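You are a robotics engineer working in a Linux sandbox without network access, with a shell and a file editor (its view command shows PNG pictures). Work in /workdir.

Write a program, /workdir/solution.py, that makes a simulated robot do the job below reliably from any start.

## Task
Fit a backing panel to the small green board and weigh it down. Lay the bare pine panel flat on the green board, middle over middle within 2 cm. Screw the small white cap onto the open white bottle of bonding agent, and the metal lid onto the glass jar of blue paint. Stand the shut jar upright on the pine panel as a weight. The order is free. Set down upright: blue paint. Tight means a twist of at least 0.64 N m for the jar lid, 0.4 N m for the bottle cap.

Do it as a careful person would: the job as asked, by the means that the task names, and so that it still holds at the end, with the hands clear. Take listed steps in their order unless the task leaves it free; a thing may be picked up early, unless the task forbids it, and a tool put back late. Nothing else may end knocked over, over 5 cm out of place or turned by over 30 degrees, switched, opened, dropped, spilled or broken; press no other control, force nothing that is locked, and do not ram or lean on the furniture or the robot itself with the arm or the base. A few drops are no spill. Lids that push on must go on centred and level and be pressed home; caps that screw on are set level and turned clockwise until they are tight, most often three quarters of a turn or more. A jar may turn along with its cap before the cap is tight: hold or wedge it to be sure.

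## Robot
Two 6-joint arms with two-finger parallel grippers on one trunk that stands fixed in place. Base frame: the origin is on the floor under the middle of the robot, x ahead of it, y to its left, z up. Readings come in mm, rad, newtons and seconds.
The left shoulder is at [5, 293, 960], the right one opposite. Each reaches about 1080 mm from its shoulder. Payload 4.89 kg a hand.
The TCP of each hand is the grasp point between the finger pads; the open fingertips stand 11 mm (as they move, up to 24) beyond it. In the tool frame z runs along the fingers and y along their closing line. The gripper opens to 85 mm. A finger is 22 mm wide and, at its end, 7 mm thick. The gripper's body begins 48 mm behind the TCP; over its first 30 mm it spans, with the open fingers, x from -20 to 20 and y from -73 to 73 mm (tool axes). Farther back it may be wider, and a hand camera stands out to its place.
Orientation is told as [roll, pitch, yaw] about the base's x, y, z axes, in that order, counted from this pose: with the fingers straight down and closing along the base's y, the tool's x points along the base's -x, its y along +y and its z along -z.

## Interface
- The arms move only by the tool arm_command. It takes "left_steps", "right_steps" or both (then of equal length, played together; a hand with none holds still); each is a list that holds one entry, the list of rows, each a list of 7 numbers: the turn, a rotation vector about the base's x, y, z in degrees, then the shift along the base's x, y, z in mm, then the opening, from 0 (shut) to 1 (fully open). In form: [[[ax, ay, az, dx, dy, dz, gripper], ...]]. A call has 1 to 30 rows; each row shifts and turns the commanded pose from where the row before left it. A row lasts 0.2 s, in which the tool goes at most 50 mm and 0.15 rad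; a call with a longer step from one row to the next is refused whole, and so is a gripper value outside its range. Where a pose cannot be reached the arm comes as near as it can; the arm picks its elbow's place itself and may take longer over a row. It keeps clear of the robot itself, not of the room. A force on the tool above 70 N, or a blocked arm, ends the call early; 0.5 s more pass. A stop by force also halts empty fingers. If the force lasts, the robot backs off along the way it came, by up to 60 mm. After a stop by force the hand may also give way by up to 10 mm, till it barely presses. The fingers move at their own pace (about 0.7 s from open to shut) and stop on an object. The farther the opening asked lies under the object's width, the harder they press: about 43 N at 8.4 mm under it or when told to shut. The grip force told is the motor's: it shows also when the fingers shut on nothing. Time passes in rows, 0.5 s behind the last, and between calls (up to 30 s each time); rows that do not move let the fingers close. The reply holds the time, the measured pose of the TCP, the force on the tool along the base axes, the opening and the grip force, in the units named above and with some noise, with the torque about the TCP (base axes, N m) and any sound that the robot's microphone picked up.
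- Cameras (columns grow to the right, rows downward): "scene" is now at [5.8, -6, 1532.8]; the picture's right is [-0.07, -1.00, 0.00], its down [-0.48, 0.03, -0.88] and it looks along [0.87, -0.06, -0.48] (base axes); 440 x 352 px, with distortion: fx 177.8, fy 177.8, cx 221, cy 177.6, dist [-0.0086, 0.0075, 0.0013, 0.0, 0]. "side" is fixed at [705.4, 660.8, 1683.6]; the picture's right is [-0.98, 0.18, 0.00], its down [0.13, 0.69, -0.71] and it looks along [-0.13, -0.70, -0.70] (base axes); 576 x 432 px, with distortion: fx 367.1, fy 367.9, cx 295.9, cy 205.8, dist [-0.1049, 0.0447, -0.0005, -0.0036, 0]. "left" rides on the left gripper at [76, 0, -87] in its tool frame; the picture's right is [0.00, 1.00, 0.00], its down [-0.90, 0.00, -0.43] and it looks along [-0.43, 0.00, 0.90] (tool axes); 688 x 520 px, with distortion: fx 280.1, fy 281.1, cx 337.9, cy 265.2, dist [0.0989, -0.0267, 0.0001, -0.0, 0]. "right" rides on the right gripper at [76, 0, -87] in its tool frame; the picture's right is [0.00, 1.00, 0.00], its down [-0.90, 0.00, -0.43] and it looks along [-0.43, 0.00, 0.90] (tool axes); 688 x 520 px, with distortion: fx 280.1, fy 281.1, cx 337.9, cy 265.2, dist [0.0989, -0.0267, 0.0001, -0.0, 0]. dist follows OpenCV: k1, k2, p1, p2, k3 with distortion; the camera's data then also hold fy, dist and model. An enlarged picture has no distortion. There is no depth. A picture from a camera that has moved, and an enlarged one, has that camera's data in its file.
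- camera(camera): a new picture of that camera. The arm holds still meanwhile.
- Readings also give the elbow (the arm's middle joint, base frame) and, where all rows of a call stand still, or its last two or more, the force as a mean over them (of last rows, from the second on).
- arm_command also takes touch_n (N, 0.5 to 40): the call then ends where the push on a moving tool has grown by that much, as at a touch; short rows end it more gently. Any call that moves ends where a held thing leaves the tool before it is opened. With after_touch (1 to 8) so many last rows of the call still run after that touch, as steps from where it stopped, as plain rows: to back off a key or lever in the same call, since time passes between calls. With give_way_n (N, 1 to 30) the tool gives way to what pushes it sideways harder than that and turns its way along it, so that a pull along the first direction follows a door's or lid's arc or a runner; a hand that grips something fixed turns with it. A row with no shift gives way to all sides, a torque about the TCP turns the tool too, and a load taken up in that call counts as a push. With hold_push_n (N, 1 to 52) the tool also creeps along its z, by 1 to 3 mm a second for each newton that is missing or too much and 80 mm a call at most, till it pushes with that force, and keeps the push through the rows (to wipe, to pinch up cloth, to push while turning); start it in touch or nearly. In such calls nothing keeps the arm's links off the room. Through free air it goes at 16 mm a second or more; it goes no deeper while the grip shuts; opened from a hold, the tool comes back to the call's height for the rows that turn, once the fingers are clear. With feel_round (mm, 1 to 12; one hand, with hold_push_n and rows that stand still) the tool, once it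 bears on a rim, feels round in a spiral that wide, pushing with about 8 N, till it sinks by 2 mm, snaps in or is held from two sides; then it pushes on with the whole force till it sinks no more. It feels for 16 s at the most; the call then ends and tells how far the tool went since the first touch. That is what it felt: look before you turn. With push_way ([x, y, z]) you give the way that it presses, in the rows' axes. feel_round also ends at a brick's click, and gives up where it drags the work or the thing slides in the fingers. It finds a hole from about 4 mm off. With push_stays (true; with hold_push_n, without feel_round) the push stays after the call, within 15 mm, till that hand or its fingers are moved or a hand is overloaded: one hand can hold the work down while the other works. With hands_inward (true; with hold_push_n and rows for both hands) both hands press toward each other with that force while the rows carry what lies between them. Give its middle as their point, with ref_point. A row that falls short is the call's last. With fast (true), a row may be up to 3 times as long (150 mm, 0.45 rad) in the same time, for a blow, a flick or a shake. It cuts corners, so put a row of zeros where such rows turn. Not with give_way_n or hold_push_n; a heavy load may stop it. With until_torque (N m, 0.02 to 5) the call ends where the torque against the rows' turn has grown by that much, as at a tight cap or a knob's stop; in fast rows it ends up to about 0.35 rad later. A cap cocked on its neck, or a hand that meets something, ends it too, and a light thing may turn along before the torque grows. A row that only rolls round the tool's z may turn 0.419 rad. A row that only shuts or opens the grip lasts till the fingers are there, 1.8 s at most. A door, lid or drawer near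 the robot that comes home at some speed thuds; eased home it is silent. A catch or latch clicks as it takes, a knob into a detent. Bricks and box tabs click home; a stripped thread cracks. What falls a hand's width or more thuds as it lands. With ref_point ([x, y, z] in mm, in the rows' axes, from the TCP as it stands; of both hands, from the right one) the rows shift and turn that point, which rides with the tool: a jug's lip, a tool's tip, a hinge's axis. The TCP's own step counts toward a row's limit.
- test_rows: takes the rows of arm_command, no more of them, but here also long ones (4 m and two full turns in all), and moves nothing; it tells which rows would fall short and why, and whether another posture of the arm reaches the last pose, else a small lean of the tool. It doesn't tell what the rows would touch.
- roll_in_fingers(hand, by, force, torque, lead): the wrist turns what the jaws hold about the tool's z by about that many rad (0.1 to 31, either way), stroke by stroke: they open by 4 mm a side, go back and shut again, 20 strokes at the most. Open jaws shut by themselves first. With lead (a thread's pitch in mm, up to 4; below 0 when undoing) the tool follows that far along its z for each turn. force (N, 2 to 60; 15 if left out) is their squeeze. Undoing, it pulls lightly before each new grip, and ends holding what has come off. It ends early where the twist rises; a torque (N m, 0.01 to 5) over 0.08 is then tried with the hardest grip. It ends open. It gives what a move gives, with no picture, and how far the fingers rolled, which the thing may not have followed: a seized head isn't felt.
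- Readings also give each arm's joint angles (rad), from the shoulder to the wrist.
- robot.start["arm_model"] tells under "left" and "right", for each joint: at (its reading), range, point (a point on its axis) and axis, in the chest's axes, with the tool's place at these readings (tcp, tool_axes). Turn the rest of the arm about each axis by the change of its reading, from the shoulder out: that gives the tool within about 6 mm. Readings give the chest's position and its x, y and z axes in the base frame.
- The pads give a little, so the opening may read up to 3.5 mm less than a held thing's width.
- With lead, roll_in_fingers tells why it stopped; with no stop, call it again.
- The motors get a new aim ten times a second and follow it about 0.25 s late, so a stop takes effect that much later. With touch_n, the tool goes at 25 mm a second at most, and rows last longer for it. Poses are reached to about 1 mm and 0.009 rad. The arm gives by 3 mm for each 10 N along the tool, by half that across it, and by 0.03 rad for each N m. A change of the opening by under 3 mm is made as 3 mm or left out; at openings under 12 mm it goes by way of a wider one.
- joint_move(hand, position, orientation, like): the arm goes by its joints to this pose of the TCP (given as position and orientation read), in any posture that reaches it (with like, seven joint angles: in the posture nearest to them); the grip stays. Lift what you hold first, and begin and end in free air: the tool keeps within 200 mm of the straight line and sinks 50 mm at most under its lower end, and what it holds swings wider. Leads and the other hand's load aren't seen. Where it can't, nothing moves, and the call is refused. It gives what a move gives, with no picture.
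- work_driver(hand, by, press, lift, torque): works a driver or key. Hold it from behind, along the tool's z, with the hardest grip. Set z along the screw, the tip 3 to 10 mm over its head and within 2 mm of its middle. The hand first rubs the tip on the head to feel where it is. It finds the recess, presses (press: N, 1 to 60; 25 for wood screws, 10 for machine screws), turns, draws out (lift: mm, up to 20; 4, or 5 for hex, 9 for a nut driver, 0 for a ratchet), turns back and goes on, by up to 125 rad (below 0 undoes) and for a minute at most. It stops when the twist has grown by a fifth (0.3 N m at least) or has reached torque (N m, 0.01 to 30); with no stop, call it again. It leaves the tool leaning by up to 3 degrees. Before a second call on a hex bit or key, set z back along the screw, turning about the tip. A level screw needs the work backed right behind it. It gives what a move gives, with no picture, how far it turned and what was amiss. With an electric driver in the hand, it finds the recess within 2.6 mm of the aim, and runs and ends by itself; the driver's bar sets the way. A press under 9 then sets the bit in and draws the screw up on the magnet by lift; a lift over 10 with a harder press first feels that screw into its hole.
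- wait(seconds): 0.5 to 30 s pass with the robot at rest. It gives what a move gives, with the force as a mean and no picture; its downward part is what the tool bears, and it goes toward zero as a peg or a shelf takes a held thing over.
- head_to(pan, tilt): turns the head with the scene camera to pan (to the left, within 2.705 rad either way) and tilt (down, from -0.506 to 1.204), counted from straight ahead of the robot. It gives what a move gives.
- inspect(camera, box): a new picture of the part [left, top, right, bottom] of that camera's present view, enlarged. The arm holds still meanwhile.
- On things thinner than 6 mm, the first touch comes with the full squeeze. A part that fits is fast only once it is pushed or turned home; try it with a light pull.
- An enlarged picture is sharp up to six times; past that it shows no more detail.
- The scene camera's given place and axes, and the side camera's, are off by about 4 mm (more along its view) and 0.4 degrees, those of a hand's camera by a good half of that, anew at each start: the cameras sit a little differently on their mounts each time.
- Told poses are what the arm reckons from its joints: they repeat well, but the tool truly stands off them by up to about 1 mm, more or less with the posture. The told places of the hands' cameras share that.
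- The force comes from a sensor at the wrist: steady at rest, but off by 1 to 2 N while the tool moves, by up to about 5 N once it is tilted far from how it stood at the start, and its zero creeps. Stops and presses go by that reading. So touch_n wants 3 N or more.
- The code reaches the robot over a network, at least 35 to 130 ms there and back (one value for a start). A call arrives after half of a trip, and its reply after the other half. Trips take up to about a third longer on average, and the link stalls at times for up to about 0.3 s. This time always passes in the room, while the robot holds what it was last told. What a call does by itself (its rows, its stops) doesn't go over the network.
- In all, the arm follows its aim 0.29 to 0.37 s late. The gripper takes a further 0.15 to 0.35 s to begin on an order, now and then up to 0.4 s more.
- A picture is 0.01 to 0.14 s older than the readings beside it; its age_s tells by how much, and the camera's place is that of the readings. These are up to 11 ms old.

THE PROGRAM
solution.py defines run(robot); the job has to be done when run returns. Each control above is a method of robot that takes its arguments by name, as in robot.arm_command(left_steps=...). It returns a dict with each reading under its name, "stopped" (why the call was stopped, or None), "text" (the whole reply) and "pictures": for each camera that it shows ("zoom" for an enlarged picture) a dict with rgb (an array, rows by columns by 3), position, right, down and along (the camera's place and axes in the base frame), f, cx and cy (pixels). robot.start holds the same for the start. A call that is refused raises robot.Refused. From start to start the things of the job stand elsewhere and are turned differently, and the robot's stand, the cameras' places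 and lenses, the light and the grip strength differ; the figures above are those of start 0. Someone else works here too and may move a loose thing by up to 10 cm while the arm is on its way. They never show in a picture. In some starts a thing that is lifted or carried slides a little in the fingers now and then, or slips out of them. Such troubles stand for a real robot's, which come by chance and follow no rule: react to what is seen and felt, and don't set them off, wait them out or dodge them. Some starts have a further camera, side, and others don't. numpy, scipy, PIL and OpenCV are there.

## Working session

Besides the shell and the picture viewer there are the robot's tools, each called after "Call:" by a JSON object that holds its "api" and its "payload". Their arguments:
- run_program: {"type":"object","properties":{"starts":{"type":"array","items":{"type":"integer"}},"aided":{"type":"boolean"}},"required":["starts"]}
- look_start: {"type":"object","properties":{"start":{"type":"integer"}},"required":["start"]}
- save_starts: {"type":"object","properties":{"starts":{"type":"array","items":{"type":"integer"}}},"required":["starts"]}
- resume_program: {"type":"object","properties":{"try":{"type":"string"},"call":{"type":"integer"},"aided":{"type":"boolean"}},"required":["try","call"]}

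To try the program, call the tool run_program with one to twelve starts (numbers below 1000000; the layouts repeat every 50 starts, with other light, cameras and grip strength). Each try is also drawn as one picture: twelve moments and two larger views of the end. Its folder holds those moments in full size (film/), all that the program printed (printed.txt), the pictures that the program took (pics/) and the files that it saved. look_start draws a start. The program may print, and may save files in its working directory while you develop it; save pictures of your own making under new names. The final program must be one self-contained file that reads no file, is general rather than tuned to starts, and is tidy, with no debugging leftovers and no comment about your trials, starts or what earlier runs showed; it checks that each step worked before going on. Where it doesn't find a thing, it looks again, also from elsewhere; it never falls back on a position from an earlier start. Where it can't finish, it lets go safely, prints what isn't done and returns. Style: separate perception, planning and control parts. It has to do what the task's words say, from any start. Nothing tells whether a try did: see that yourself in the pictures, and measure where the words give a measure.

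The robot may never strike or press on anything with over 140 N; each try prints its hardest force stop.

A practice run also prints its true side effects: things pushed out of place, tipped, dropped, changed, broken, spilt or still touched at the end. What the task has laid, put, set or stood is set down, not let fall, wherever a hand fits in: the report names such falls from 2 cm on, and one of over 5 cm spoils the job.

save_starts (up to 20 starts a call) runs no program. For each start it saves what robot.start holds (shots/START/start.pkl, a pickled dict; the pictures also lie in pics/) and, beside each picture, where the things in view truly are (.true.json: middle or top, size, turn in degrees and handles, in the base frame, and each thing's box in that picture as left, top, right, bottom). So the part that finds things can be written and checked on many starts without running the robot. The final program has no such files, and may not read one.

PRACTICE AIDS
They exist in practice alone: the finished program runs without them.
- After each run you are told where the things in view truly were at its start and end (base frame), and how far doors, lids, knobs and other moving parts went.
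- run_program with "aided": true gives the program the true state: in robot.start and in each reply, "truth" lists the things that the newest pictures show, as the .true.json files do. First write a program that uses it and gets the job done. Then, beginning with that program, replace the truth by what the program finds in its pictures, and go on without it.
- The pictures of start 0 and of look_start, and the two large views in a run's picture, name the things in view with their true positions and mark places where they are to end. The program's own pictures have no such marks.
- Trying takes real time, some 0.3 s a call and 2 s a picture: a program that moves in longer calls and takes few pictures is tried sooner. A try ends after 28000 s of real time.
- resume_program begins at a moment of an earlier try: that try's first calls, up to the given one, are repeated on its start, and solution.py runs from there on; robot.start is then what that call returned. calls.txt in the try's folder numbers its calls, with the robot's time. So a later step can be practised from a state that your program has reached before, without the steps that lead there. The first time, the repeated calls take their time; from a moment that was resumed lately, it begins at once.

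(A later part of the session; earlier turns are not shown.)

```bash
cd /workdir; cat src/00_head.py src/10_geometry.py src/15_things.py src/40_arms.py src/60_job.py
```

```text
"""Lay the pine panel on the green board, shut the bottle and the paint jar, and stand the jar on the panel.

Parts: geometry and the robot's model, perception, planning, control, and the job itself.
Lengths are in mm, angles in rad, and everything is in the base frame unless it says otherwise.
"""
import heapq
import itertools
import math
from collections import Counter
from contextlib import contextmanager, suppress
from dataclasses import dataclass, replace
from functools import cache, cached_property, partial

import cv2
import numpy as np
from scipy import ndimage, optimize
from scipy.spatial.transform import Rotation


# ======================================================================================================
# Geometry and the robot's model
# ======================================================================================================

HANDS = ("left", "right")
SIDE = {"left": 1, "right": -1}
OTHER = {"left": "right", "right": "left"}
UP = np.array([0.0, 0.0, 1.0])
FINGERS_DOWN = np.diag([-1.0, 1.0, -1.0])
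OPEN = 85.0
rad = math.radians


class Trouble(Exception):
    """A step did not work; the message says what was seen or felt."""


class NoWay(Trouble):
    """No clear motion was found for a step."""


def turn(vector):
    return Rotation.from_rotvec(vector).as_matrix()


def turn_vector(matrix):
    return Rotation.from_matrix(matrix).as_rotvec()


def heading(angle):
    return np.array([math.cos(angle), math.sin(angle), 0.0])


def wrap(angle, period=2 * math.pi):
    return (angle + period / 2) % period - period / 2


def norm(vector):
    return float(np.linalg.norm(vector))


@dataclass(frozen=True)
class Pose:
    """A place and three axes (the matrix's columns)."""
    at: np.ndarray
    axes: np.ndarray

    def __add__(self, shift):
        return Pose(self.at + shift, self.axes)

    def to_base(self, points):
        return self.at + np.asarray(points) @ self.axes.T

    def to_local(self, points):
        return (np.asarray(points) - self.at) @ self.axes

    def carrying(self, local):
        """A pose that is given in this pose's frame, in the base frame."""
        return Pose(self.to_base(local.at), self.axes @ local.axes)

    def toward(self, other, share):
        swing = turn_vector(other.axes @ self.axes.T)
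        return Pose(self.at + (other.at - self.at) * share, turn(swing * share) @ self.axes)

    def gap(self, other):
        """Distance and angle to another pose."""
        return norm(other.at - self.at), norm(turn_vector(other.axes @ self.axes.T))


def tool_pose(at, yaw=0.0, lean=0.0):
    """Fingers tipped from straight down by lean toward the heading yaw, with the camera behind them."""
    return Pose(np.asarray(at, float), turn(UP * yaw) @ turn([0, -lean, 0]) @ FINGERS_DOWN)


def finger_reach(opening):
    """How far the fingertips stand beyond the TCP at this opening."""
    return -33.0 + math.sqrt(57.5 ** 2 - (opening / 2 - 5.6) ** 2)


def hand_boxes(opening):
    """The hand as boxes (low corner, high corner) in the tool frame: fingers first, then palm and camera."""
    half, tip = opening / 2, finger_reach(opening)
    knuckle = 64 + opening / 9
    finger = [((-11, half, tip - 6), (11, half + 8, tip)),
              ((-11, half, tip - 38), (11, half + 14, tip - 6)),
              ((-19, half, tip - 55), (19, half + 33, tip - 38)),
              ((-19, half * 0.7, -68), (19, (half + 33 + knuckle) / 2, tip - 50)),
              ((-19, 10, -95), (19, knuckle, -58))]
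    mirrored = [((a[0], -b[1], a[2]), (b[0], -a[1], b[2])) for a, b in finger]
    body = [((-20, -40, -100), (20, 40, -48)), ((-59, -20, -121), (-28, 20, -84)), ((63, -14, -117), (96, 14, -83))]
    return np.array(finger + mirrored + body, float)


def box_corners(box):
    return np.array(list(itertools.product(*box.T)))


@cache
def hand_points(opening):
    """Points all over the hand, in the tool frame."""
    return np.concatenate([list(itertools.product(*(np.linspace(a, b, math.ceil((b - a) / 20) + 1) for a, b in box.T)))
                           for box in hand_boxes(opening)])


# The right arm; the left one is its mirror image.
ARM_BASE = np.array([60.0, -420.0, 960.0])
UPPER_ARM, FOREARM, WRIST_SIDE, WRIST_OUT, WRIST_TO_TCP = 425.0, 392.0, 134.0, 100.0, 242.0
JOINT_LOW = np.array([-2.967, -1.658, 0.035, -1.152, -2.967, -3.054])
JOINT_HIGH = np.array([2.967, 1.955, 2.862, 4.765, 2.967, 3.054])


def mirror(hand):
    return np.array([1.0, -SIDE[hand], 1.0])


def arm_chain(hand, angles):
    """The joints' places from the elbow to the wrist, and the tool's pose."""
    swing, shoulder, elbow, pitch, tilt, roll = angles
    out, aside = heading(swing), heading(swing + math.pi / 2)
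    bend = shoulder + elbow - pitch
    link = math.cos(bend) * out - math.sin(bend) * UP
    along = math.cos(tilt) * aside - math.sin(tilt) * (math.sin(bend) * out + math.cos(bend) * UP)
    across = math.sin(roll) * np.cross(link, along) - math.cos(roll) * link
    joints = ARM_BASE + np.cumsum([UPPER_ARM * (math.sin(shoulder) * out + math.cos(shoulder) * UP),
                                   FOREARM * (math.sin(shoulder + elbow) * out + math.cos(shoulder + elbow) * UP),
                                   WRIST_SIDE * aside, WRIST_OUT * link], 0)
    joints, along, across = joints * mirror(hand), along * mirror(hand), across * mirror(hand)
    return joints, Pose(joints[-1] + WRIST_TO_TCP * along, np.column_stack([across, np.cross(along, across), along]))


def arm_angles(hand, pose, spare=0.06):
    """Joint angles for a tool pose with the elbow up, or None where a joint would come near its end."""
    along, across = pose.axes[:, 2] * mirror(hand), pose.axes[:, 0] * mirror(hand)
    wrist = pose.at * mirror(hand) - WRIST_TO_TCP * along - ARM_BASE
    swing = math.atan2(wrist[1], wrist[0]) - math.asin(min(1.0, WRIST_SIDE / math.hypot(wrist[0], wrist[1])))
    out, aside = heading(swing), heading(swing + math.pi / 2)
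    tilt = math.acos(max(-1.0, min(1.0, along @ aside)))
    bend = math.atan2(-along @ out, -along[2])
    link = math.cos(bend) * out - math.sin(bend) * UP
    ahead, above = (wrist - WRIST_OUT * link) @ out, wrist[2] - WRIST_OUT * link[2]
    fold = (ahead ** 2 + above ** 2 - UPPER_ARM ** 2 - FOREARM ** 2) / (2 * UPPER_ARM * FOREARM)
    if abs(fold) > 0.98 or math.sin(tilt) < 0.3:
        return None
    elbow = math.acos(fold)
    shoulder = math.atan2(ahead, above) - math.atan2(FOREARM * math.sin(elbow), UPPER_ARM + FOREARM * fold)
    pitch = (shoulder + elbow - bend - JOINT_LOW[3]) % (2 * math.pi) + JOINT_LOW[3]
    angles = np.array([swing, shoulder, elbow, pitch, tilt, math.atan2(across @ np.cross(link, along), -across @ link)])
    return angles if (angles > JOINT_LOW + spare).all() and (angles < JOINT_HIGH - spare).all() else None


def arm_balls(hand, angles):
    """Middles and radii of balls that enclose the forearm and the wrist."""
    (elbow, first, second, third), tool = arm_chain(hand, angles)
    middles = [*np.linspace(elbow, first, 6), (first + second) / 2, second, third,
               *tool.to_base([[0, 0, -190], [0, 0, -150], [0, 0, -115]])]
    return np.array(middles), np.array([62.0] * 9 + [55, 42, 42])


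@dataclass(frozen=True)
class Arm:
    """An arm with its tool at a pose, as something that is in the way."""
    hand: str
    tool: Pose
    opening: float

    def distance(self, points):
        boxes = hand_boxes(self.opening)
        local = self.tool.to_local(points)[..., None, :]
        beyond = np.maximum(boxes[:, 0] - local, local - boxes[:, 1])
        gaps = (np.linalg.norm(np.maximum(beyond, 0), axis=-1) + np.minimum(beyond.max(-1), 0)).min(-1)
        angles = arm_angles(self.hand, self.tool, spare=0.0)
        if angles is None:
            return gaps
        middles, radii = arm_balls(self.hand, angles)
        return np.minimum(gaps, (np.linalg.norm(points[..., None, :] - middles, axis=-1) - radii).min(-1))


# ======================================================================================================
# The things of the job
# ======================================================================================================

@dataclass(frozen=True)
class Round:
    """A round thing. Heights count from its foot."""
    name: str
    steps: tuple    # (radius, top height) of stacked cylinders that enclose it
    rims: tuple     # (radius, height) of circles that show whole from above
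    bands: tuple    # (radius, height) of circles that show on the near side only
    flanks: tuple   # (radius, low, high) of straight walls
    pinch: tuple    # (width, lowest height) of the part by which it is carried
    yaws = (0.0,)

    @property
    def radius(self):
        return self.steps[0][0]

    @property
    def height(self):
        return self.steps[-1][1]

    def distance(self, points):
        out, up = np.hypot(points[..., 0], points[..., 1]), points[..., 2]
        return np.min([box_distance(out - radius, np.maximum(up - top, -up)) for radius, top in self.steps], 0)

    def beside(self, points):
        """Distance from the outline, as seen from above."""
        return np.hypot(points[..., 0], points[..., 1]) - self.radius

    def skin(self):
        lows = [0.0] + [top for _, top in self.steps]
        return np.concatenate([circle(radius, z, 16)[0] for (radius, top), low in zip(self.steps, lows)
                               for z in (low, top)])

    def edges(self, eye):
        """Points and tangents of the edges that an eye sees."""
        parts = [circle(radius, z, 40) for radius, z in self.rims if eye[2] > z + 30]
        far = math.hypot(eye[0], eye[1])
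        for radius, z in self.bands:
            points, tangents = circle(radius, z, 40)
            sight = eye - points
            near = (sight[:, :2] * points[:, :2]).sum(1) > 0.12 * radius * np.linalg.norm(sight, axis=1)
            parts.append((points[near], tangents[near]))
        for (radius, low, high), way in itertools.product(self.flanks, (1, -1)):
            if far > 1.3 * radius:
                foot = radius * heading(math.atan2(eye[1], eye[0]) + way * math.acos(radius / far))
                parts.append(segment(foot + UP * low, foot + UP * high, int((high - low) / 5) + 2))
        return tuple(np.concatenate(part) for part in zip(*parts))


@dataclass(frozen=True)
class Board:
    name: str
    length: float = 160.0
    width: float = 89.0
    height: float = 19.0
    yaws = tuple(np.radians(np.arange(-90, 90, 10)))

    @property
    def radius(self):
        return math.hypot(self.length, self.width) / 2

    def distance(self, points):
        return box_distance(self.beside(points), np.abs(points[..., 2] - self.height / 2) - self.height / 2)

    def beside(self, points):
        return box_distance(np.abs(points[..., 0]) - self.length / 2, np.abs(points[..., 1]) - self.width / 2)

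    def skin(self):
        top = self.edges(UP * 1e3)[0][::2]
        return np.concatenate([top, top * [1, 1, 0]])

    def edges(self, eye):
        corners = np.array([[1, 1, 2], [-1, 1, 2], [-1, -1, 2], [1, -1, 2]]) * [self.length, self.width, self.height] / 2
        sides = list(zip(corners, np.roll(corners, 1, 0)))
        sides += [(a * [1, 1, 0], b * [1, 1, 0]) for a, b in sides if np.cross(b - a, eye - a)[2] > 30 * norm(b - a)]
        parts = [segment(a, b, int(norm(b - a) / 7)) for a, b in sides]
        return tuple(np.concatenate(part) for part in zip(*parts))


def box_distance(a, b):
    """Signed distance from a corner's inside, given how far a point lies beyond each of its two faces."""
    return np.hypot(np.maximum(a, 0), np.maximum(b, 0)) + np.minimum(np.maximum(a, b), 0)


def circle(radius, z, count):
    angles = np.arange(count) * 2 * math.pi / count
    cos, sin, flat = np.cos(angles), np.sin(angles), np.zeros(count)
    return np.column_stack([radius * cos, radius * sin, flat + z]), np.column_stack([-sin, cos, flat])


def segment(a, b, count):
    shares = (np.arange(count)[:, None] + 0.5) / count
    return a + (b - a) * shares, np.tile((b - a) / norm(b - a), (count, 1))


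PANEL = Board("pine panel")
BOARD = Board("green board")
CAP = Round("bottle cap", steps=((15, 16),), rims=((14.5, 16),), bands=((15, 0.5),), flanks=((15, 1, 14),),
            pinch=(30, 3))
LID = Round("jar lid", steps=((37, 15),), rims=((36.3, 15),), bands=((37, 0.5),), flanks=(), pinch=(74, 3))
BOTTLE = Round("bottle", steps=((29.5, 100), (24, 108), (15, 117), (12.2, 133)), rims=((10.6, 133),),
               bands=((29.5, 20), (29.5, 26), (29.5, 76), (29.5, 82)), flanks=((29.5, 5, 92), (12.2, 119, 132)),
               pinch=(24.4, 119))
JAR = Round("paint jar", steps=((41, 74), (38, 88), (34.3, 103)), rims=((38.5, 67), (37.3, 86.5)), bands=((38.5, 4),),
            flanks=((38.5, 6, 65),), pinch=(68.6, 87))
SHUT_BOTTLE = replace(BOTTLE, steps=BOTTLE.steps[:3] + ((15, 138),), rims=((14.5, 138),), flanks=BOTTLE.flanks[:1],
                      pinch=(59, 78))
SHUT_JAR = replace(JAR, steps=JAR.steps[:2] + ((37, 106.5),), rims=((36.3, 106.5),), pinch=(74, 89))
SHUT = {BOTTLE.name: SHUT_BOTTLE, JAR.name: SHUT_JAR}
CLOSURE = {BOTTLE.name: CAP, JAR.name: LID}


@dataclass(frozen=True)
class Thing:
    """A shape that stands with the middle of its foot at a place."""
    shape: object
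    at: np.ndarray
    yaw: float = 0.0

    @property
    def pose(self):
        return Pose(self.at, turn(UP * self.yaw))

    def distance(self, points):
        return self.shape.distance(self.pose.to_local(points))

    @property
    def top(self):
        return self.at[2] + self.shape.height

    def beside(self, points):
        return self.shape.beside(self.pose.to_local(points))

    def bears(self, other):
        return bool(self.beside(other.at) < 0 and other.at[2] > self.top - 15)

    def skin(self):
        return self.pose.to_base(self.shape.skin())

    def edges(self, eye):
        pose = self.pose
        points, tangents = self.shape.edges(pose.to_local(eye))
        return pose.to_base(points), tangents @ pose.axes.T


# ======================================================================================================
# Control: the arms and their cameras
# ======================================================================================================

STILL = np.zeros(6)
ROWS_PER_CALL = 30


def steps_along(poses):
    """The turn (degrees) and shift from each pose to the next."""
    return [np.concatenate([np.degrees(turn_vector(b.axes @ a.axes.T)), b.at - a.at]) for a, b in zip(poses, poses[1:])]


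def twist(degrees):
    """A step that turns about the vertical; clockwise is below zero."""
    return np.array([0, 0, degrees, 0, 0, 0])


class Arms:
    """Moves both arms and keeps their latest readings."""

    def __init__(self, robot):
        self.robot, self.reading = robot, robot.start
        self.asked = dict.fromkeys(HANDS, OPEN)
        self.lenses = {hand: Lens() for hand in HANDS}

    def read(self, hand, name):
        return np.array(self.reading[f"{hand}_{name}"], float)

    def pose(self, hand):
        axes = Rotation.from_euler("xyz", self.read(hand, "orientation")).as_matrix() @ FINGERS_DOWN
        return Pose(self.read(hand, "position"), axes)

    def opening(self, hand):
        return float(self.read(hand, "opening"))

    def view(self, hand):
        return View(self.robot.camera(camera=hand)["pictures"][hand], self.opening(hand), self.lenses[hand])

    def play(self, steps, **options):
        """Play each hand's steps together; return why the robot stopped them early, or None."""
        count = max(map(len, steps.values()))
        rows = {hand: [[*map(float, step), self.asked[hand] / OPEN] for step in own + [STILL] * (count - len(own))]
                for hand, own in steps.items()}
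        for first in range(0, count, ROWS_PER_CALL):
            part = {f"{hand}_steps": [own[first:first + ROWS_PER_CALL]] for hand, own in rows.items()}
            try:
                self.reading = self.robot.arm_command(**part, **options)
            except self.robot.Refused as refusal:
                raise Trouble(f"a motion was refused: {refusal}") from refusal
            if self.reading["stopped"]:
                break
        return self.reading["stopped"]

    def follow(self, paths, **options):
        """Take each hand along its poses, the first of which is where it is."""
        stopped = self.play({hand: steps_along(poses) + [STILL] for hand, poses in paths.items()}, **options)
        if stopped:
            raise Trouble(stopped)
        if any(self.pose(hand).gap(poses[-1])[0] > 10 for hand, poses in paths.items()):
            raise Trouble("an arm fell short of its aim")

    def move(self, goals, step=30.0, **options):
        """Take each hand straight to its goal."""
        self.follow({hand: line(self.pose(hand), goal, step) for hand, goal in goals.items()}, **options)

    def settle(self, goals):
        """Take each hand straight to a near goal, and make up for what it misses by."""
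        for _ in range(3):
            misses = [self.pose(hand).gap(goal) for hand, goal in goals.items()]
            if all(distance < 0.8 and angle < 0.01 for distance, angle in misses):
                break
            self.move(goals, 10.0)

    def approach(self, goals):
        """Go slowly to goals that lie close to things; a touch on the way is trouble."""
        self.move(goals, 5.0, touch_n=8)
        self.settle(goals)

    def touch_down(self, hands, depth):
        """Lower the hands gently until they meet something; return whether they did within this depth."""
        steps = [np.array([0, 0, 0, 0, 0, -1.25])] * math.ceil(depth / 1.25)
        return bool(self.play(dict.fromkeys(hands, steps), touch_n=4))

    def rest(self):
        """Stand still for a moment, so that the forces are read as means."""
        self.reading = self.robot.wait(seconds=0.5)

    def undo_thread(self, hand):
        try:
            self.reading = self.robot.roll_in_fingers(hand=hand, by=-12, force=40, lead=-3)
        except self.robot.Refused as refusal:
            raise Trouble(f"unscrewing was refused: {refusal}") from refusal

    def set_opening(self, hand, opening):
        self.asked[hand] = opening
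        self.play({hand: [STILL]})

    def holds(self, hand, width):
        return width - 6 < self.opening(hand) < width + 3


# ======================================================================================================
# The job: look, choose the next step, do it, and look again
# ======================================================================================================

# Place, yaw and lean (degrees) from which the left hand looks at the counter; the right hand mirrors them.
STATIONS = (((600, 340, 1230), 0, 18), ((620, 135, 1230), 0, 16), ((720, 230, 1150), -80, 0))
FURTHER_STATIONS = (((690, 150, 1170), -25, 25), ((560, 450, 1180), 10, 20))
ROUNDS, TRIES_PER_STEP = 30, 4


class Job:
    def __init__(self, robot):
        self.arms = Arms(robot)
        self.worker = Worker(self.arms)
        self.level, self.scene = None, None
        self.shut, self.failures = set(), Counter()

    def look_from(self, stations):
        views = []
        for (x, y, z), yaw, lean in stations:
            poses = {hand: tool_pose([x, y * SIDE[hand], z], rad(yaw) * SIDE[hand], rad(lean)) for hand in HANDS}
            self.arms.move(poses, 45.0)
            views += [self.arms.view(hand) for hand in HANDS]
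        return views

    def shapes(self):
        containers = [SHUT[shape.name] if shape.name in self.shut else shape for shape in (BOTTLE, JAR)]
        return [*containers, PANEL, BOARD, *(closure for name, closure in CLOSURE.items() if name not in self.shut)]

    def survey(self):
        """Find all things anew; where one is missing, look from further places too."""
        expected = {}
        if self.scene:
            self.worker.go_home()
            expected = self.worker.planned.things
        self.arms.asked = dict.fromkeys(HANDS, OPEN)
        views = self.look_from(STATIONS)
        if self.level is None:
            self.level = calibrate(views, list(self.arms.lenses.values()))
        things = find_things(views, self.level, self.shapes(), expected)
        if len(things) < len(self.shapes()):
            views += self.look_from(FURTHER_STATIONS)
            things = find_things(views, self.level, self.shapes(), expected)
        self.arms.move(HOME, 45.0)
        cover = covered_counter(views, self.level, things.values())
        edge = front_edge(cover)
        self.scene = make_scene(self.level, things, edge, clutter_heights(views, cover, self.level, edge))
        self.worker.planned = self.scene

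    def undone(self):
        """What is still to do, each with its planner, or with None while it has to wait for another step."""
        things = self.scene.things if self.scene else {}

        def lies_on(upper, lower, within):
            upper, lower = things.get(upper.name), things.get(lower.name)
            return upper and lower and abs(upper.at[2] - lower.top) < 5 and norm((upper.at - lower.at)[:2]) < within

        laid, jar_shut, bottle_shut = lies_on(PANEL, BOARD, 13), JAR.name in self.shut, BOTTLE.name in self.shut
        bottle, place = things.get(BOTTLE.name), self.worker.taken_from.get(BOTTLE.name)
        steps = [("lay the panel on the green board", laid, plan_laying),
                 ("shut the paint jar", jar_shut, partial(plan_shutting, shape=JAR, closure=LID)),
                 ("stand the jar on the panel", lies_on(JAR, PANEL, 18), plan_standing if laid and jar_shut else None),
                 ("shut the bottle", bottle_shut, partial(plan_shutting, shape=BOTTLE, closure=CAP)),
                 ("put the bottle back", place is None or bottle and norm(bottle.at - place) < 35,
                  partial(plan_return, shape=BOTTLE, place=place) if bottle_shut else None)]
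        return {name: planner for name, done, planner in steps if not done}

    def open_steps(self):
        """The steps that may be tried now; one that has failed comes after the others."""
        steps = [(name, planner) for name, planner in self.undone().items()
                 if planner and self.failures[name] < TRIES_PER_STEP]
        return dict(sorted(steps, key=lambda step: self.failures[step[0]] // 2))

    def do(self, plan):
        if isinstance(plan, Carry):
            self.worker.carry(plan)
        elif isinstance(plan, Laying):
            self.worker.lay(plan)
        else:
            self.worker.shut(plan)
            self.shut.add(plan.container.shape.name)

    def advance(self):
        """Look and take one step; return whether there was anything left to try."""
        tried = self.open_steps()
        try:
            self.survey()
            tried = self.open_steps()
            if tried:
                name, plan = plan_next(self.scene, tried)
                tried = [name]
                self.do(plan)
        except Trouble as trouble:
            print("Trouble:", trouble)
            self.failures.update(list(tried))
        return bool(tried)

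    def stand_clear(self):
        with suppress(Trouble):
            if self.scene:
                self.worker.go_home()


def run(robot):
    job = Job(robot)
    for _ in range(ROUNDS):
        if not job.advance():
            break
    job.stand_clear()
    print("Not done: " + "; ".join(job.undone()) if job.undone() else "The job is done.")
```

```bash
cd /workdir; cat src/30_scene.py src/31_steps.py
```

```text
# ======================================================================================================
# Planning: the scene and clear motions through it
# ======================================================================================================

CABINET_FRONT, CABINET_UNDERSIDE = 780.0, 1390.0
ROOMY = 25.0
HOME = {hand: tool_pose([400, 430 * SIDE[hand], 1230]) for hand in HANDS}


@dataclass(frozen=True)
class Scene:
    """The counter, the clutter on it (heights, and distances to it), the things by name and the arms by hand."""
    level: float
    edge: float
    clutter: np.ndarray
    to_clutter: np.ndarray
    things: dict
    arms: dict

    def __getitem__(self, shape):
        if shape.name not in self.things:
            raise NoWay(f"the {shape.name} is not to be seen")
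        return self.things[shape.name]

    def with_thing(self, thing):
        return replace(self, things={**self.things, thing.shape.name: thing})

    def without(self, *shapes):
        names = [shape.name for shape in shapes]
        return replace(self, things={name: thing for name, thing in self.things.items() if name not in names})

    def with_arm(self, arm):
        return replace(self, arms={**self.arms, arm.hand: arm})

    def clutter_gaps(self, points):
        layer = np.clip((points[..., 2] - self.level) // 10, 0, self.to_clutter.shape[2] - 1).astype(int)
        return self.to_clutter[(*ROOM_GRID.index(points), layer)]

    def others(self, thing):
        return list(self.without(thing.shape).things.values())

    def room_for(self, thing):
        """The least gap between a thing and all else on the counter."""
        skin = thing.skin()
        gaps = [min(other.distance(skin).min(), thing.distance(other.skin()).min()) for other in self.others(thing)]
        return min([self.clutter_gaps(skin).min(), *gaps])

    def arm_gap(self, hand, pose, opening):
        """The least room around an arm with its tool at this pose, ROOMY at the most; below 0 if it can't be there.

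        The clutter's bulk is overrated, so it only ever makes a pose tight."""
        angles = arm_angles(hand, pose)
        if angles is None:
            return -99.0
        middles, radii = arm_balls(hand, angles)
        points = np.concatenate([pose.to_base(hand_points(opening)), middles])
        radii = np.concatenate([np.zeros(len(points) - len(radii)), radii])
        if (box_distance(self.edge - points[:, 0], points[:, 2] - self.level) < radii + 1).any():
            return -99.0
        near_arms = [arm for arm in self.arms.values() if arm.hand != hand and norm(arm.tool.at - pose.at) < 500]
        gaps = [solid.distance(points) for solid in [*self.things.values(), *near_arms]]
        gaps.append(box_distance(CABINET_FRONT - points[:, 0], CABINET_UNDERSIDE - points[:, 2]))
        gaps.append(np.maximum(self.clutter_gaps(points), radii) + 5)
        return min(ROOMY, np.min(gaps - radii))

    def path_gap(self, hand, poses, opening):
        if not arm_follows(hand, poses):
            return -99.0
        return min(self.arm_gap(hand, pose, opening) for pose in poses)

    def relief(self, *arms):
        """How high a carried thing has to pass over each cell, with the hands of these arms in the way too."""
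        ground, hands = ROOM_GRID.points(self.level), np.zeros(ROOM_GRID.shape)
        for arm in arms:
            points = arm.tool.to_base(hand_points(arm.opening))
            points = points[points[:, 0] > ROOM_GRID.LOW[0]]
            np.maximum.at(hands, ROOM_GRID.index(points), points[:, 2] - self.level)
        heights = np.maximum(ndimage.grey_dilation(self.clutter, size=(5, 5)), ndimage.grey_dilation(hands, size=(9, 9)))
        for solid in self.things.values():
            heights = np.maximum(heights, (solid.top - self.level) * (solid.beside(ground) < 9))
        return heights


def make_scene(level, things, edge, clutter):
    """The scene with the arms at home; a block stands in for what a raised panel hides under itself."""
    filled = clutter[..., None] > np.arange(0, 300, 10)
    filled[-1, 0, 0] = True
    to_clutter = ndimage.distance_transform_edt(~filled, sampling=(ROOM_GRID.cell, ROOM_GRID.cell, 10))
    scene = Scene(level, edge, clutter, to_clutter, things, {hand: Arm(hand, HOME[hand], OPEN) for hand in HANDS})
    panel = things.get(PANEL.name)
    if panel and panel.at[2] > level + BOARD.height + 6:
        return scene.with_thing(Thing(Board("stand", 80.0, 80.0, panel.at[2] - level), np.append(panel.at[:2], level)))
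    return scene


def arm_follows(hand, poses):
    """Whether the arm reaches all of these poses without a joint having to swing round."""
    angles = [arm_angles(hand, pose) for pose in poses]
    return all(each is not None for each in angles) and np.abs(np.diff(angles, axis=0)).max(initial=0) < 1.0


def line(start, goal, step=30.0, swing=0.12):
    """Poses along the straight way, from the start to the goal."""
    distance, angle = start.gap(goal)
    count = max(math.ceil(distance / step), math.ceil(angle / swing - 1e-6))
    return [start.toward(goal, k / count) for k in range(count)] + [goal]


def smooth_path(poses, step):
    """The same way in steps of this length at the most, gathering speed at its start and losing it at its end."""
    along = np.cumsum([0.0] + [distance + 200 * angle + 1e-6 for distance, angle in map(Pose.gap, poses, poses[1:])])
    speeds = np.arange(1, math.ceil(along[-1] / step) + 5)
    speeds = np.minimum(np.minimum(speeds, speeds[::-1]), 5)
    places = np.interp(np.cumsum(speeds) / speeds.sum() * along[-1], along, np.arange(len(poses)))
    return poses[:1] + [poses[int(k)].toward(poses[math.ceil(k)], k % 1) for k in places]


def joint_line(hand, start, goal):
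    """Poses along which all joints turn evenly from the start to the goal."""
    first, last = arm_angles(hand, start, spare=0.0), arm_angles(hand, goal, spare=0.0)
    if first is None or last is None:
        return line(start, goal)
    for count in itertools.count(max(1, math.ceil(np.abs(last - first).max() / 0.13)), 2):
        poses = [arm_chain(hand, angles)[1] for angles in np.linspace(first, last, count + 1)]
        if all(distance < 42 and angle < 0.135 for distance, angle in map(Pose.gap, poses, poses[1:])):
            return poses


def plan_transit(scene, hand, start, goal, opening):
    """A way through free air and its least gap: direct if that is roomy, else higher and clear of the wall cabinet."""
    def way_out(pose, rise, height, front):
        risen = pose + UP * max(0.0, scene.level + rise - pose.at[2])
        gate = Pose(np.array([min(pose.at[0], front), pose.at[1], max(risen.at[2], scene.level + height)]), pose.axes)
        return line(pose, risen)[:-1] + line(risen, gate)[:-1] + [gate]

    wanted = min(20.0, scene.arm_gap(hand, start, opening), scene.arm_gap(hand, goal, opening)) - 1
    ways = []
    for detour in ((0, 0, 2e3), (200, 0, 2e3), (0, 230, 700), (170, 230, 700), (200, 280, 640), (280, 0, 2e3)):
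        out, back = way_out(start, *detour), way_out(goal, *detour)
        poses = out[:-1] + joint_line(hand, out[-1], back[-1]) + back[-2::-1]
        ways.append((min(scene.arm_gap(hand, pose, opening) for pose in poses[1:]), poses))
        if ways[-1][0] >= wanted:
            break
    return max(ways, key=lambda way: way[0])


def needed_lift(relief, level, body, places):
    """How far a body (points, as it stands) has to be lifted to pass at each of some places (shifts from there)."""
    body = body[body[:, 2] < level + relief.max()]
    under = relief[ROOM_GRID.index(body[:, :2] + places[..., None, :2])]
    return np.where(under > 0, level + under - body[:, 2], 0).max(-1, initial=0)


def plan_route(scene, hand, body, start, goal, radius):
    """Shifts that take a body from start to goal, low and round other things, and over them only where it must."""
    grid = Grid(10.0)
    relief = scene.relief(scene.arms[OTHER[hand]])
    lifts = np.array([needed_lift(relief, scene.level, body, row - start[:2]) for row in grid.xy])
    cost = 1 + np.minimum(lifts, 1) * 6 + lifts / 3
    cost += 0.5 * blur(cost, 1.2)
    cost[grid.xy[..., 0] < min(scene.edge + radius + 10, start[0] - 10, goal[0] - 10)] = 1e4
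    way = grid.xy[tuple(np.array(cheapest_way(cost, grid.index(start), grid.index(goal))).T)]
    way = ndimage.gaussian_filter1d(np.vstack([start[:2], way[1:-1], goal[:2]]), 1.2, axis=0, mode="nearest")
    places = np.vstack([start[:2], way[1:-1], goal[:2]]) - start[:2]
    heights = np.maximum(needed_lift(relief, scene.level, body, places), 0)
    heights[-1] = max(heights[-1], goal[2] - start[2])
    return np.column_stack([places, eased(heights + 12)])


def eased(heights):
    """Heights along a way, raised so that each rise comes early and none is steep."""
    heights = ndimage.maximum_filter1d(heights, 3)
    steps = np.arange(len(heights))
    return (heights - 15 * np.abs(steps[:, None] - steps)).max(1)


def cheapest_way(cost, start, goal):
    start, goal = tuple(map(int, start)), tuple(map(int, goal))
    before, queue = {}, [(0.0, start, None)]
    while goal not in before:
        total, cell, previous = heapq.heappop(queue)
        if cell not in before:
            before[cell] = previous
            for di, dj in itertools.product((-1, 0, 1), repeat=2):
                i, j = cell[0] + di, cell[1] + dj
                if 0 <= i < cost.shape[0] and 0 <= j < cost.shape[1] and (i, j) not in before:
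                    heapq.heappush(queue, (total + cost[i, j] * math.hypot(di, dj), (i, j), cell))
    way = [goal]
    while way[-1] != start:
        way.append(before[way[-1]])
    return way[::-1]


# ======================================================================================================
# Planning: grips, places and carries for the steps of the job
# ======================================================================================================

HOLDER, TURNER = "right", "left"
TIGHT_GAP = 4.0
ROLL_END = 2.75
VARIETY = np.random.default_rng(0)


@dataclass(frozen=True)
class Grip:
    """A hand's pose on a thing, the width it shuts on, and the shift from there to where it waits and looks.

    Where its own camera is too low to judge the distance, the other hand looks instead, from the lookout."""
    hand: str
    pose: Pose
    width: float
    back: np.ndarray
    lookout: Pose = None

    @property
    def opening(self):
        return min(OPEN, self.width + 28)

    def __add__(self, shift):
        return replace(self, pose=self.pose + shift)

    def gap(self, scene):
        return scene.path_gap(self.hand, [self.pose + self.back * share for share in (0, 0.3, 0.6, 1)], self.opening)


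@dataclass(frozen=True)
class Carry:
    thing: Thing
    grip: Grip
    goal: np.ndarray
    onto: Thing = None


@dataclass(frozen=True)
class Shutting:
    container: Thing
    closure: Thing
    hold: Grip


@dataclass(frozen=True)
class Laying:
    leans: dict

    def paths(self, panel_poses, gap):
        return {hand: [pinch_pose(hand, pose, self.leans[hand], gap) for pose in panel_poses] for hand in HANDS}

    def goals(self, panel_pose, gap):
        return {hand: pinch_pose(hand, panel_pose, self.leans[hand], gap) for hand in HANDS}


def top_grip(hand, thing, yaw, lean, camera_ahead):
    """A grip on a thing from above, with the pads' lowest corner at the low end of the part that it is carried by."""
    width, low = thing.shape.pinch
    pose = tool_pose(thing.at + UP * (low + 9 * math.cos(lean) + 11 * math.sin(lean)), yaw, lean)
    axes = pose.axes * ([-1, -1, 1] if camera_ahead else 1)
    return Grip(hand, Pose(pose.at - axes[:, 2] * (finger_reach(width) - 9), axes), width, -70 * axes[:, 2])


def side_grip(thing, yaw):
    """A low grip on a container's body from the front; the camera hangs down beyond the counter's edge."""
    pose = tool_pose(thing.at + UP * 44 - heading(yaw) * 3, yaw, rad(78))
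    lookout = turner_pose(thing.at + UP * (thing.shape.height + 85), 0.0)
    return Grip(HOLDER, pose, 2 * thing.shape.radius, -80 * heading(yaw), lookout)


def best_first(rated):
    """The choices of (gap, cost, choice) that have room, best first; chance settles near ties, so retries differ."""
    merits = [(gap - cost + VARIETY.uniform(0, 1.5), choice) for gap, cost, choice in rated if gap >= TIGHT_GAP]
    return [choice for _, choice in sorted(merits, key=lambda each: -each[0])]


def top_grips(scene, thing, goal, hands, leans, roll=0.0):
    """The grips that have room both where a thing stands and where it goes, best with the last joint near roll."""
    scene, rated = scene.without(thing.shape), []
    for hand, lean, yaw, camera_ahead in itertools.product(hands, leans, range(-180, 180, 15), (False, True)):
        grip = top_grip(hand, thing, rad(yaw), rad(lean), camera_ahead)
        there = grip + (goal - thing.at)
        if (lean or not camera_ahead) and arm_follows(hand, line(grip.pose, there.pose, 150)):
            angles = arm_angles(hand, grip.pose)
            strain = 0.5 * abs(angles[5] - roll) + 2 * abs(angles[4] - math.pi / 2) + 8 * max(0.0, 0.8 - angles[2])
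            rated.append((min(grip.gap(scene), there.gap(scene)), lean / 15 + 5 * camera_ahead + strain, grip))
    return best_first(rated)


def carry_route(scene, hand, pose, thing, goal):
    """Shifts of a hand that carry a thing from where it is to just above a goal, or None."""
    scene, width = scene.without(thing.shape), thing.shape.pinch[0]
    body = np.concatenate([thing.skin(), pose.to_base(hand_points(width))])
    shifts = plan_route(scene, hand, body, thing.at, goal, thing.shape.radius)
    return shifts if scene.path_gap(hand, [pose + shift for shift in shifts[::3]], width) > 2 else None


def lowest_carry(scene, thing, goal, grips):
    """The first of these grips with which a thing can be carried low to a goal, or else the least high."""
    best = None
    for grip in grips[:8]:
        shifts = carry_route(scene, grip.hand, grip.pose, thing, goal)
        if shifts is not None:
            excess = shifts[:, 2].max() - max(0.0, goal[2] - thing.at[2])
            if excess < 35:
                return Carry(thing, grip, goal)
            if best is None or excess < best[0] - 10:
                best = (excess, grip)
    if best is None:
        raise NoWay(f"no way to carry the {thing.shape.name}")
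    return Carry(thing, best[1], goal)


def plan_carry(scene, thing, goal):
    return lowest_carry(scene, thing, goal, top_grips(scene, thing, goal, HANDS, [0, 15, 30, 45]))


def plan_fetching(scene, closure, container):
    """The turning hand's carry of a cap or lid to above the neck, level and with room to turn clockwise."""
    goal = container.at + UP * (container.shape.height + 16)
    around = scene.without(*(other.shape for other in scene.others(closure) if other.bears(closure)))
    return lowest_carry(scene, closure, goal, top_grips(around, closure, goal, [TURNER], [0], ROLL_END))


def turner_pose(place, roll):
    """The turning hand, fingers down at a place, with its last joint at this angle."""
    angles = arm_angles(TURNER, tool_pose(place), spare=-1.0)
    if angles is None:
        raise NoWay("the turning hand does not reach the container")
    return tool_pose(place, roll - angles[5])


def plan_hold(scene, container, closure):
    """The holding grip that leaves most room for itself and for the hand that turns: (gap, grip)."""
    scene = scene.without(container.shape, *(other.shape for other in scene.others(container) if container.bears(other)))
    seated = container.at + UP * (container.shape.height - 9 + finger_reach(closure.pinch[0]))
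    rated = []
    for yaw in (0, 10, 20, 30) if container.at[0] < scene.edge + 80 else ():
        grip = side_grip(container, rad(yaw))
        gap = grip.gap(scene)
        if gap >= TIGHT_GAP and arm_follows(TURNER, [grip.lookout]):
            sweep = [turner_pose(seated, roll) for roll in np.linspace(-2.8, 2.8, 9)]
            gap = min(gap, scene.without(closure).path_gap(TURNER, sweep, min(OPEN, closure.pinch[0] + 12)))
            rated.append((gap, abs(yaw - 12) / 5, (gap, grip)))
    for choice in best_first(rated):
        return choice
    raise NoWay(f"no room to hold the {container.shape.name}")


def plan_shutting(scene, shape, closure):
    """Shut a container where it stands if it can be held there, else first carry it to the counter's front edge."""
    container = scene[shape]

    def shutting(there):
        gap, hold = plan_hold(scene, there, closure)
        plan_fetching(scene.with_thing(there).with_arm(Arm(HOLDER, hold.pose, hold.width)), scene[closure], there)
        return Shutting(there, scene[closure], hold)

    with suppress(NoWay):
        return shutting(container)
    rated = []
    for y in np.arange(-240, 241, 15.0):
        there = replace(container, at=np.array([scene.edge + 72, y, scene.level]))
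        room = min(scene.room_for(there), 50)
        with suppress(NoWay):
            if room > 12:
                rated.append((plan_hold(scene, there, closure)[0], norm(there.at - container.at) / 100 - room / 5, there))
    for there in best_first(rated)[:5]:
        with suppress(NoWay):
            shutting(there)
            return plan_carry(scene, container, there.at)
    raise NoWay(f"no place to shut the {shape.name}")


def plan_standing(scene):
    return replace(plan_carry(scene, scene[JAR], scene[PANEL].at + UP * PANEL.height), onto=scene[PANEL])


def plan_return(scene, shape, place):
    """Carry a thing back to the place it was taken from, or as near to that as there is room."""
    thing = scene[shape]
    shifts = [np.zeros(3)] + [25 * heading(rad(angle)) for angle in range(0, 360, 60)]
    rated = [(min(scene.room_for(replace(thing, at=place + shift)), 30), norm(shift) / 5, place + shift) for shift in shifts]
    for goal in best_first(rated)[:4]:
        with suppress(NoWay):
            return plan_carry(scene, thing, goal)
    raise NoWay(f"no way to put the {shape.name} back")


def plan_parking(scene, thing, wanted):
    """A roomy place for a thing that is in the way, such that the wanted step can be planned."""
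    places = [np.array([x, y, scene.level]) for x in np.arange(scene.edge + 90, 900, 30) for y in np.arange(-240, 241, 30)]
    rated = [(min(scene.room_for(replace(thing, at=place)), 90), norm(place - thing.at) / 20, place) for place in places]
    tried = [thing.at]
    for place in best_first(rated):
        if min(norm(place - other) for other in tried) > 70 and len(tried) < 7:
            tried.append(place)
            with suppress(NoWay):
                wanted(scene.with_thing(replace(thing, at=place)))
                return plan_carry(scene, thing, place)
    raise NoWay(f"no place to put the {thing.shape.name} aside")


def pinch_pose(hand, panel_pose, lean, gap):
    """The panel is wider than the jaws, so each hand bears on a long side with the tips of its open fingers."""
    tips = tool_pose([0, SIDE[hand] * (PANEL.width / 2 + gap), 12], -SIDE[hand] * math.pi / 2, lean)
    return panel_pose.carrying(tips + tips.axes @ [11, 0, -finger_reach(OPEN)])


def laid_on(board):
    return Thing(PANEL, board.at + UP * BOARD.height, board.yaw)


def panel_route(scene, laying, start, goal):
    """The panel's poses on a straight way from the start to 60 mm above the goal, low over what lies between."""
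    relief = scene.without(PANEL).relief()
    way = line(*(pose + UP * (scene.level - pose.at[2]) for pose in (start, goal)), 15.0)
    lifts = []
    for pose in way:
        hands = [tool.to_base(hand_points(OPEN)) for tool in laying.goals(pose, 0).values()]
        lifts.append(needed_lift(relief, scene.level, np.concatenate([pose.to_base(PANEL.skin()), *hands]), np.zeros(2)))
    lifts[0] = max(lifts[0], start.at[2] - scene.level)
    lifts[-1] = max(lifts[-1], goal.at[2] - scene.level + 45)
    return [start] + [pose + UP * lift for pose, lift in zip(way, eased(np.array(lifts) + 15))]


def pinch_gap(scene, hand, lean, panel_pose):
    around = replace(scene.without(PANEL, BOARD), arms={})
    return min(around.arm_gap(hand, pinch_pose(hand, panel_pose + UP * rise, lean, 8), OPEN) for rise in (0, 30, 60, 90))


def plan_laying(scene):
    """How far each hand leans outward so that both have room at the panel and at the board."""
    ends = scene[PANEL].pose, laid_on(scene[BOARD]).pose
    if any(scene[shape].bears(other) for shape in (PANEL, BOARD) for other in scene.without(PANEL, BOARD).things.values()
           if isinstance(other.shape, Round)):
        raise NoWay("something stands on the panel or on the board")
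    leans = {hand: best_first([(min(pinch_gap(scene, hand, rad(lean), pose) for pose in ends), abs(lean - 24) / 2, rad(lean))
                               for lean in (12, 20, 28, 36)]) for hand in HANDS}
    if not all(leans.values()):
        raise NoWay("no room to take the panel between the hands")
    return Laying({hand: choices[0] for hand, choices in leans.items()})


def plan_next(scene, planners):
    """The first of the named steps that has room or, if none has, a carry that makes room for one: (name, plan)."""
    reasons = []
    for name, planner in planners.items():
        try:
            return name, planner(scene)
        except NoWay as reason:
            reasons.append(str(reason))
    for (name, planner), thing in itertools.product(planners.items(), scene.things.values()):
        if isinstance(thing.shape, Round) and (thing.at[2] < scene.level + 10 or planner is plan_laying):
            with suppress(NoWay):
                planner(scene.without(thing.shape))
                return name, plan_parking(scene, thing, planner)
    raise NoWay("; ".join(reasons))
```

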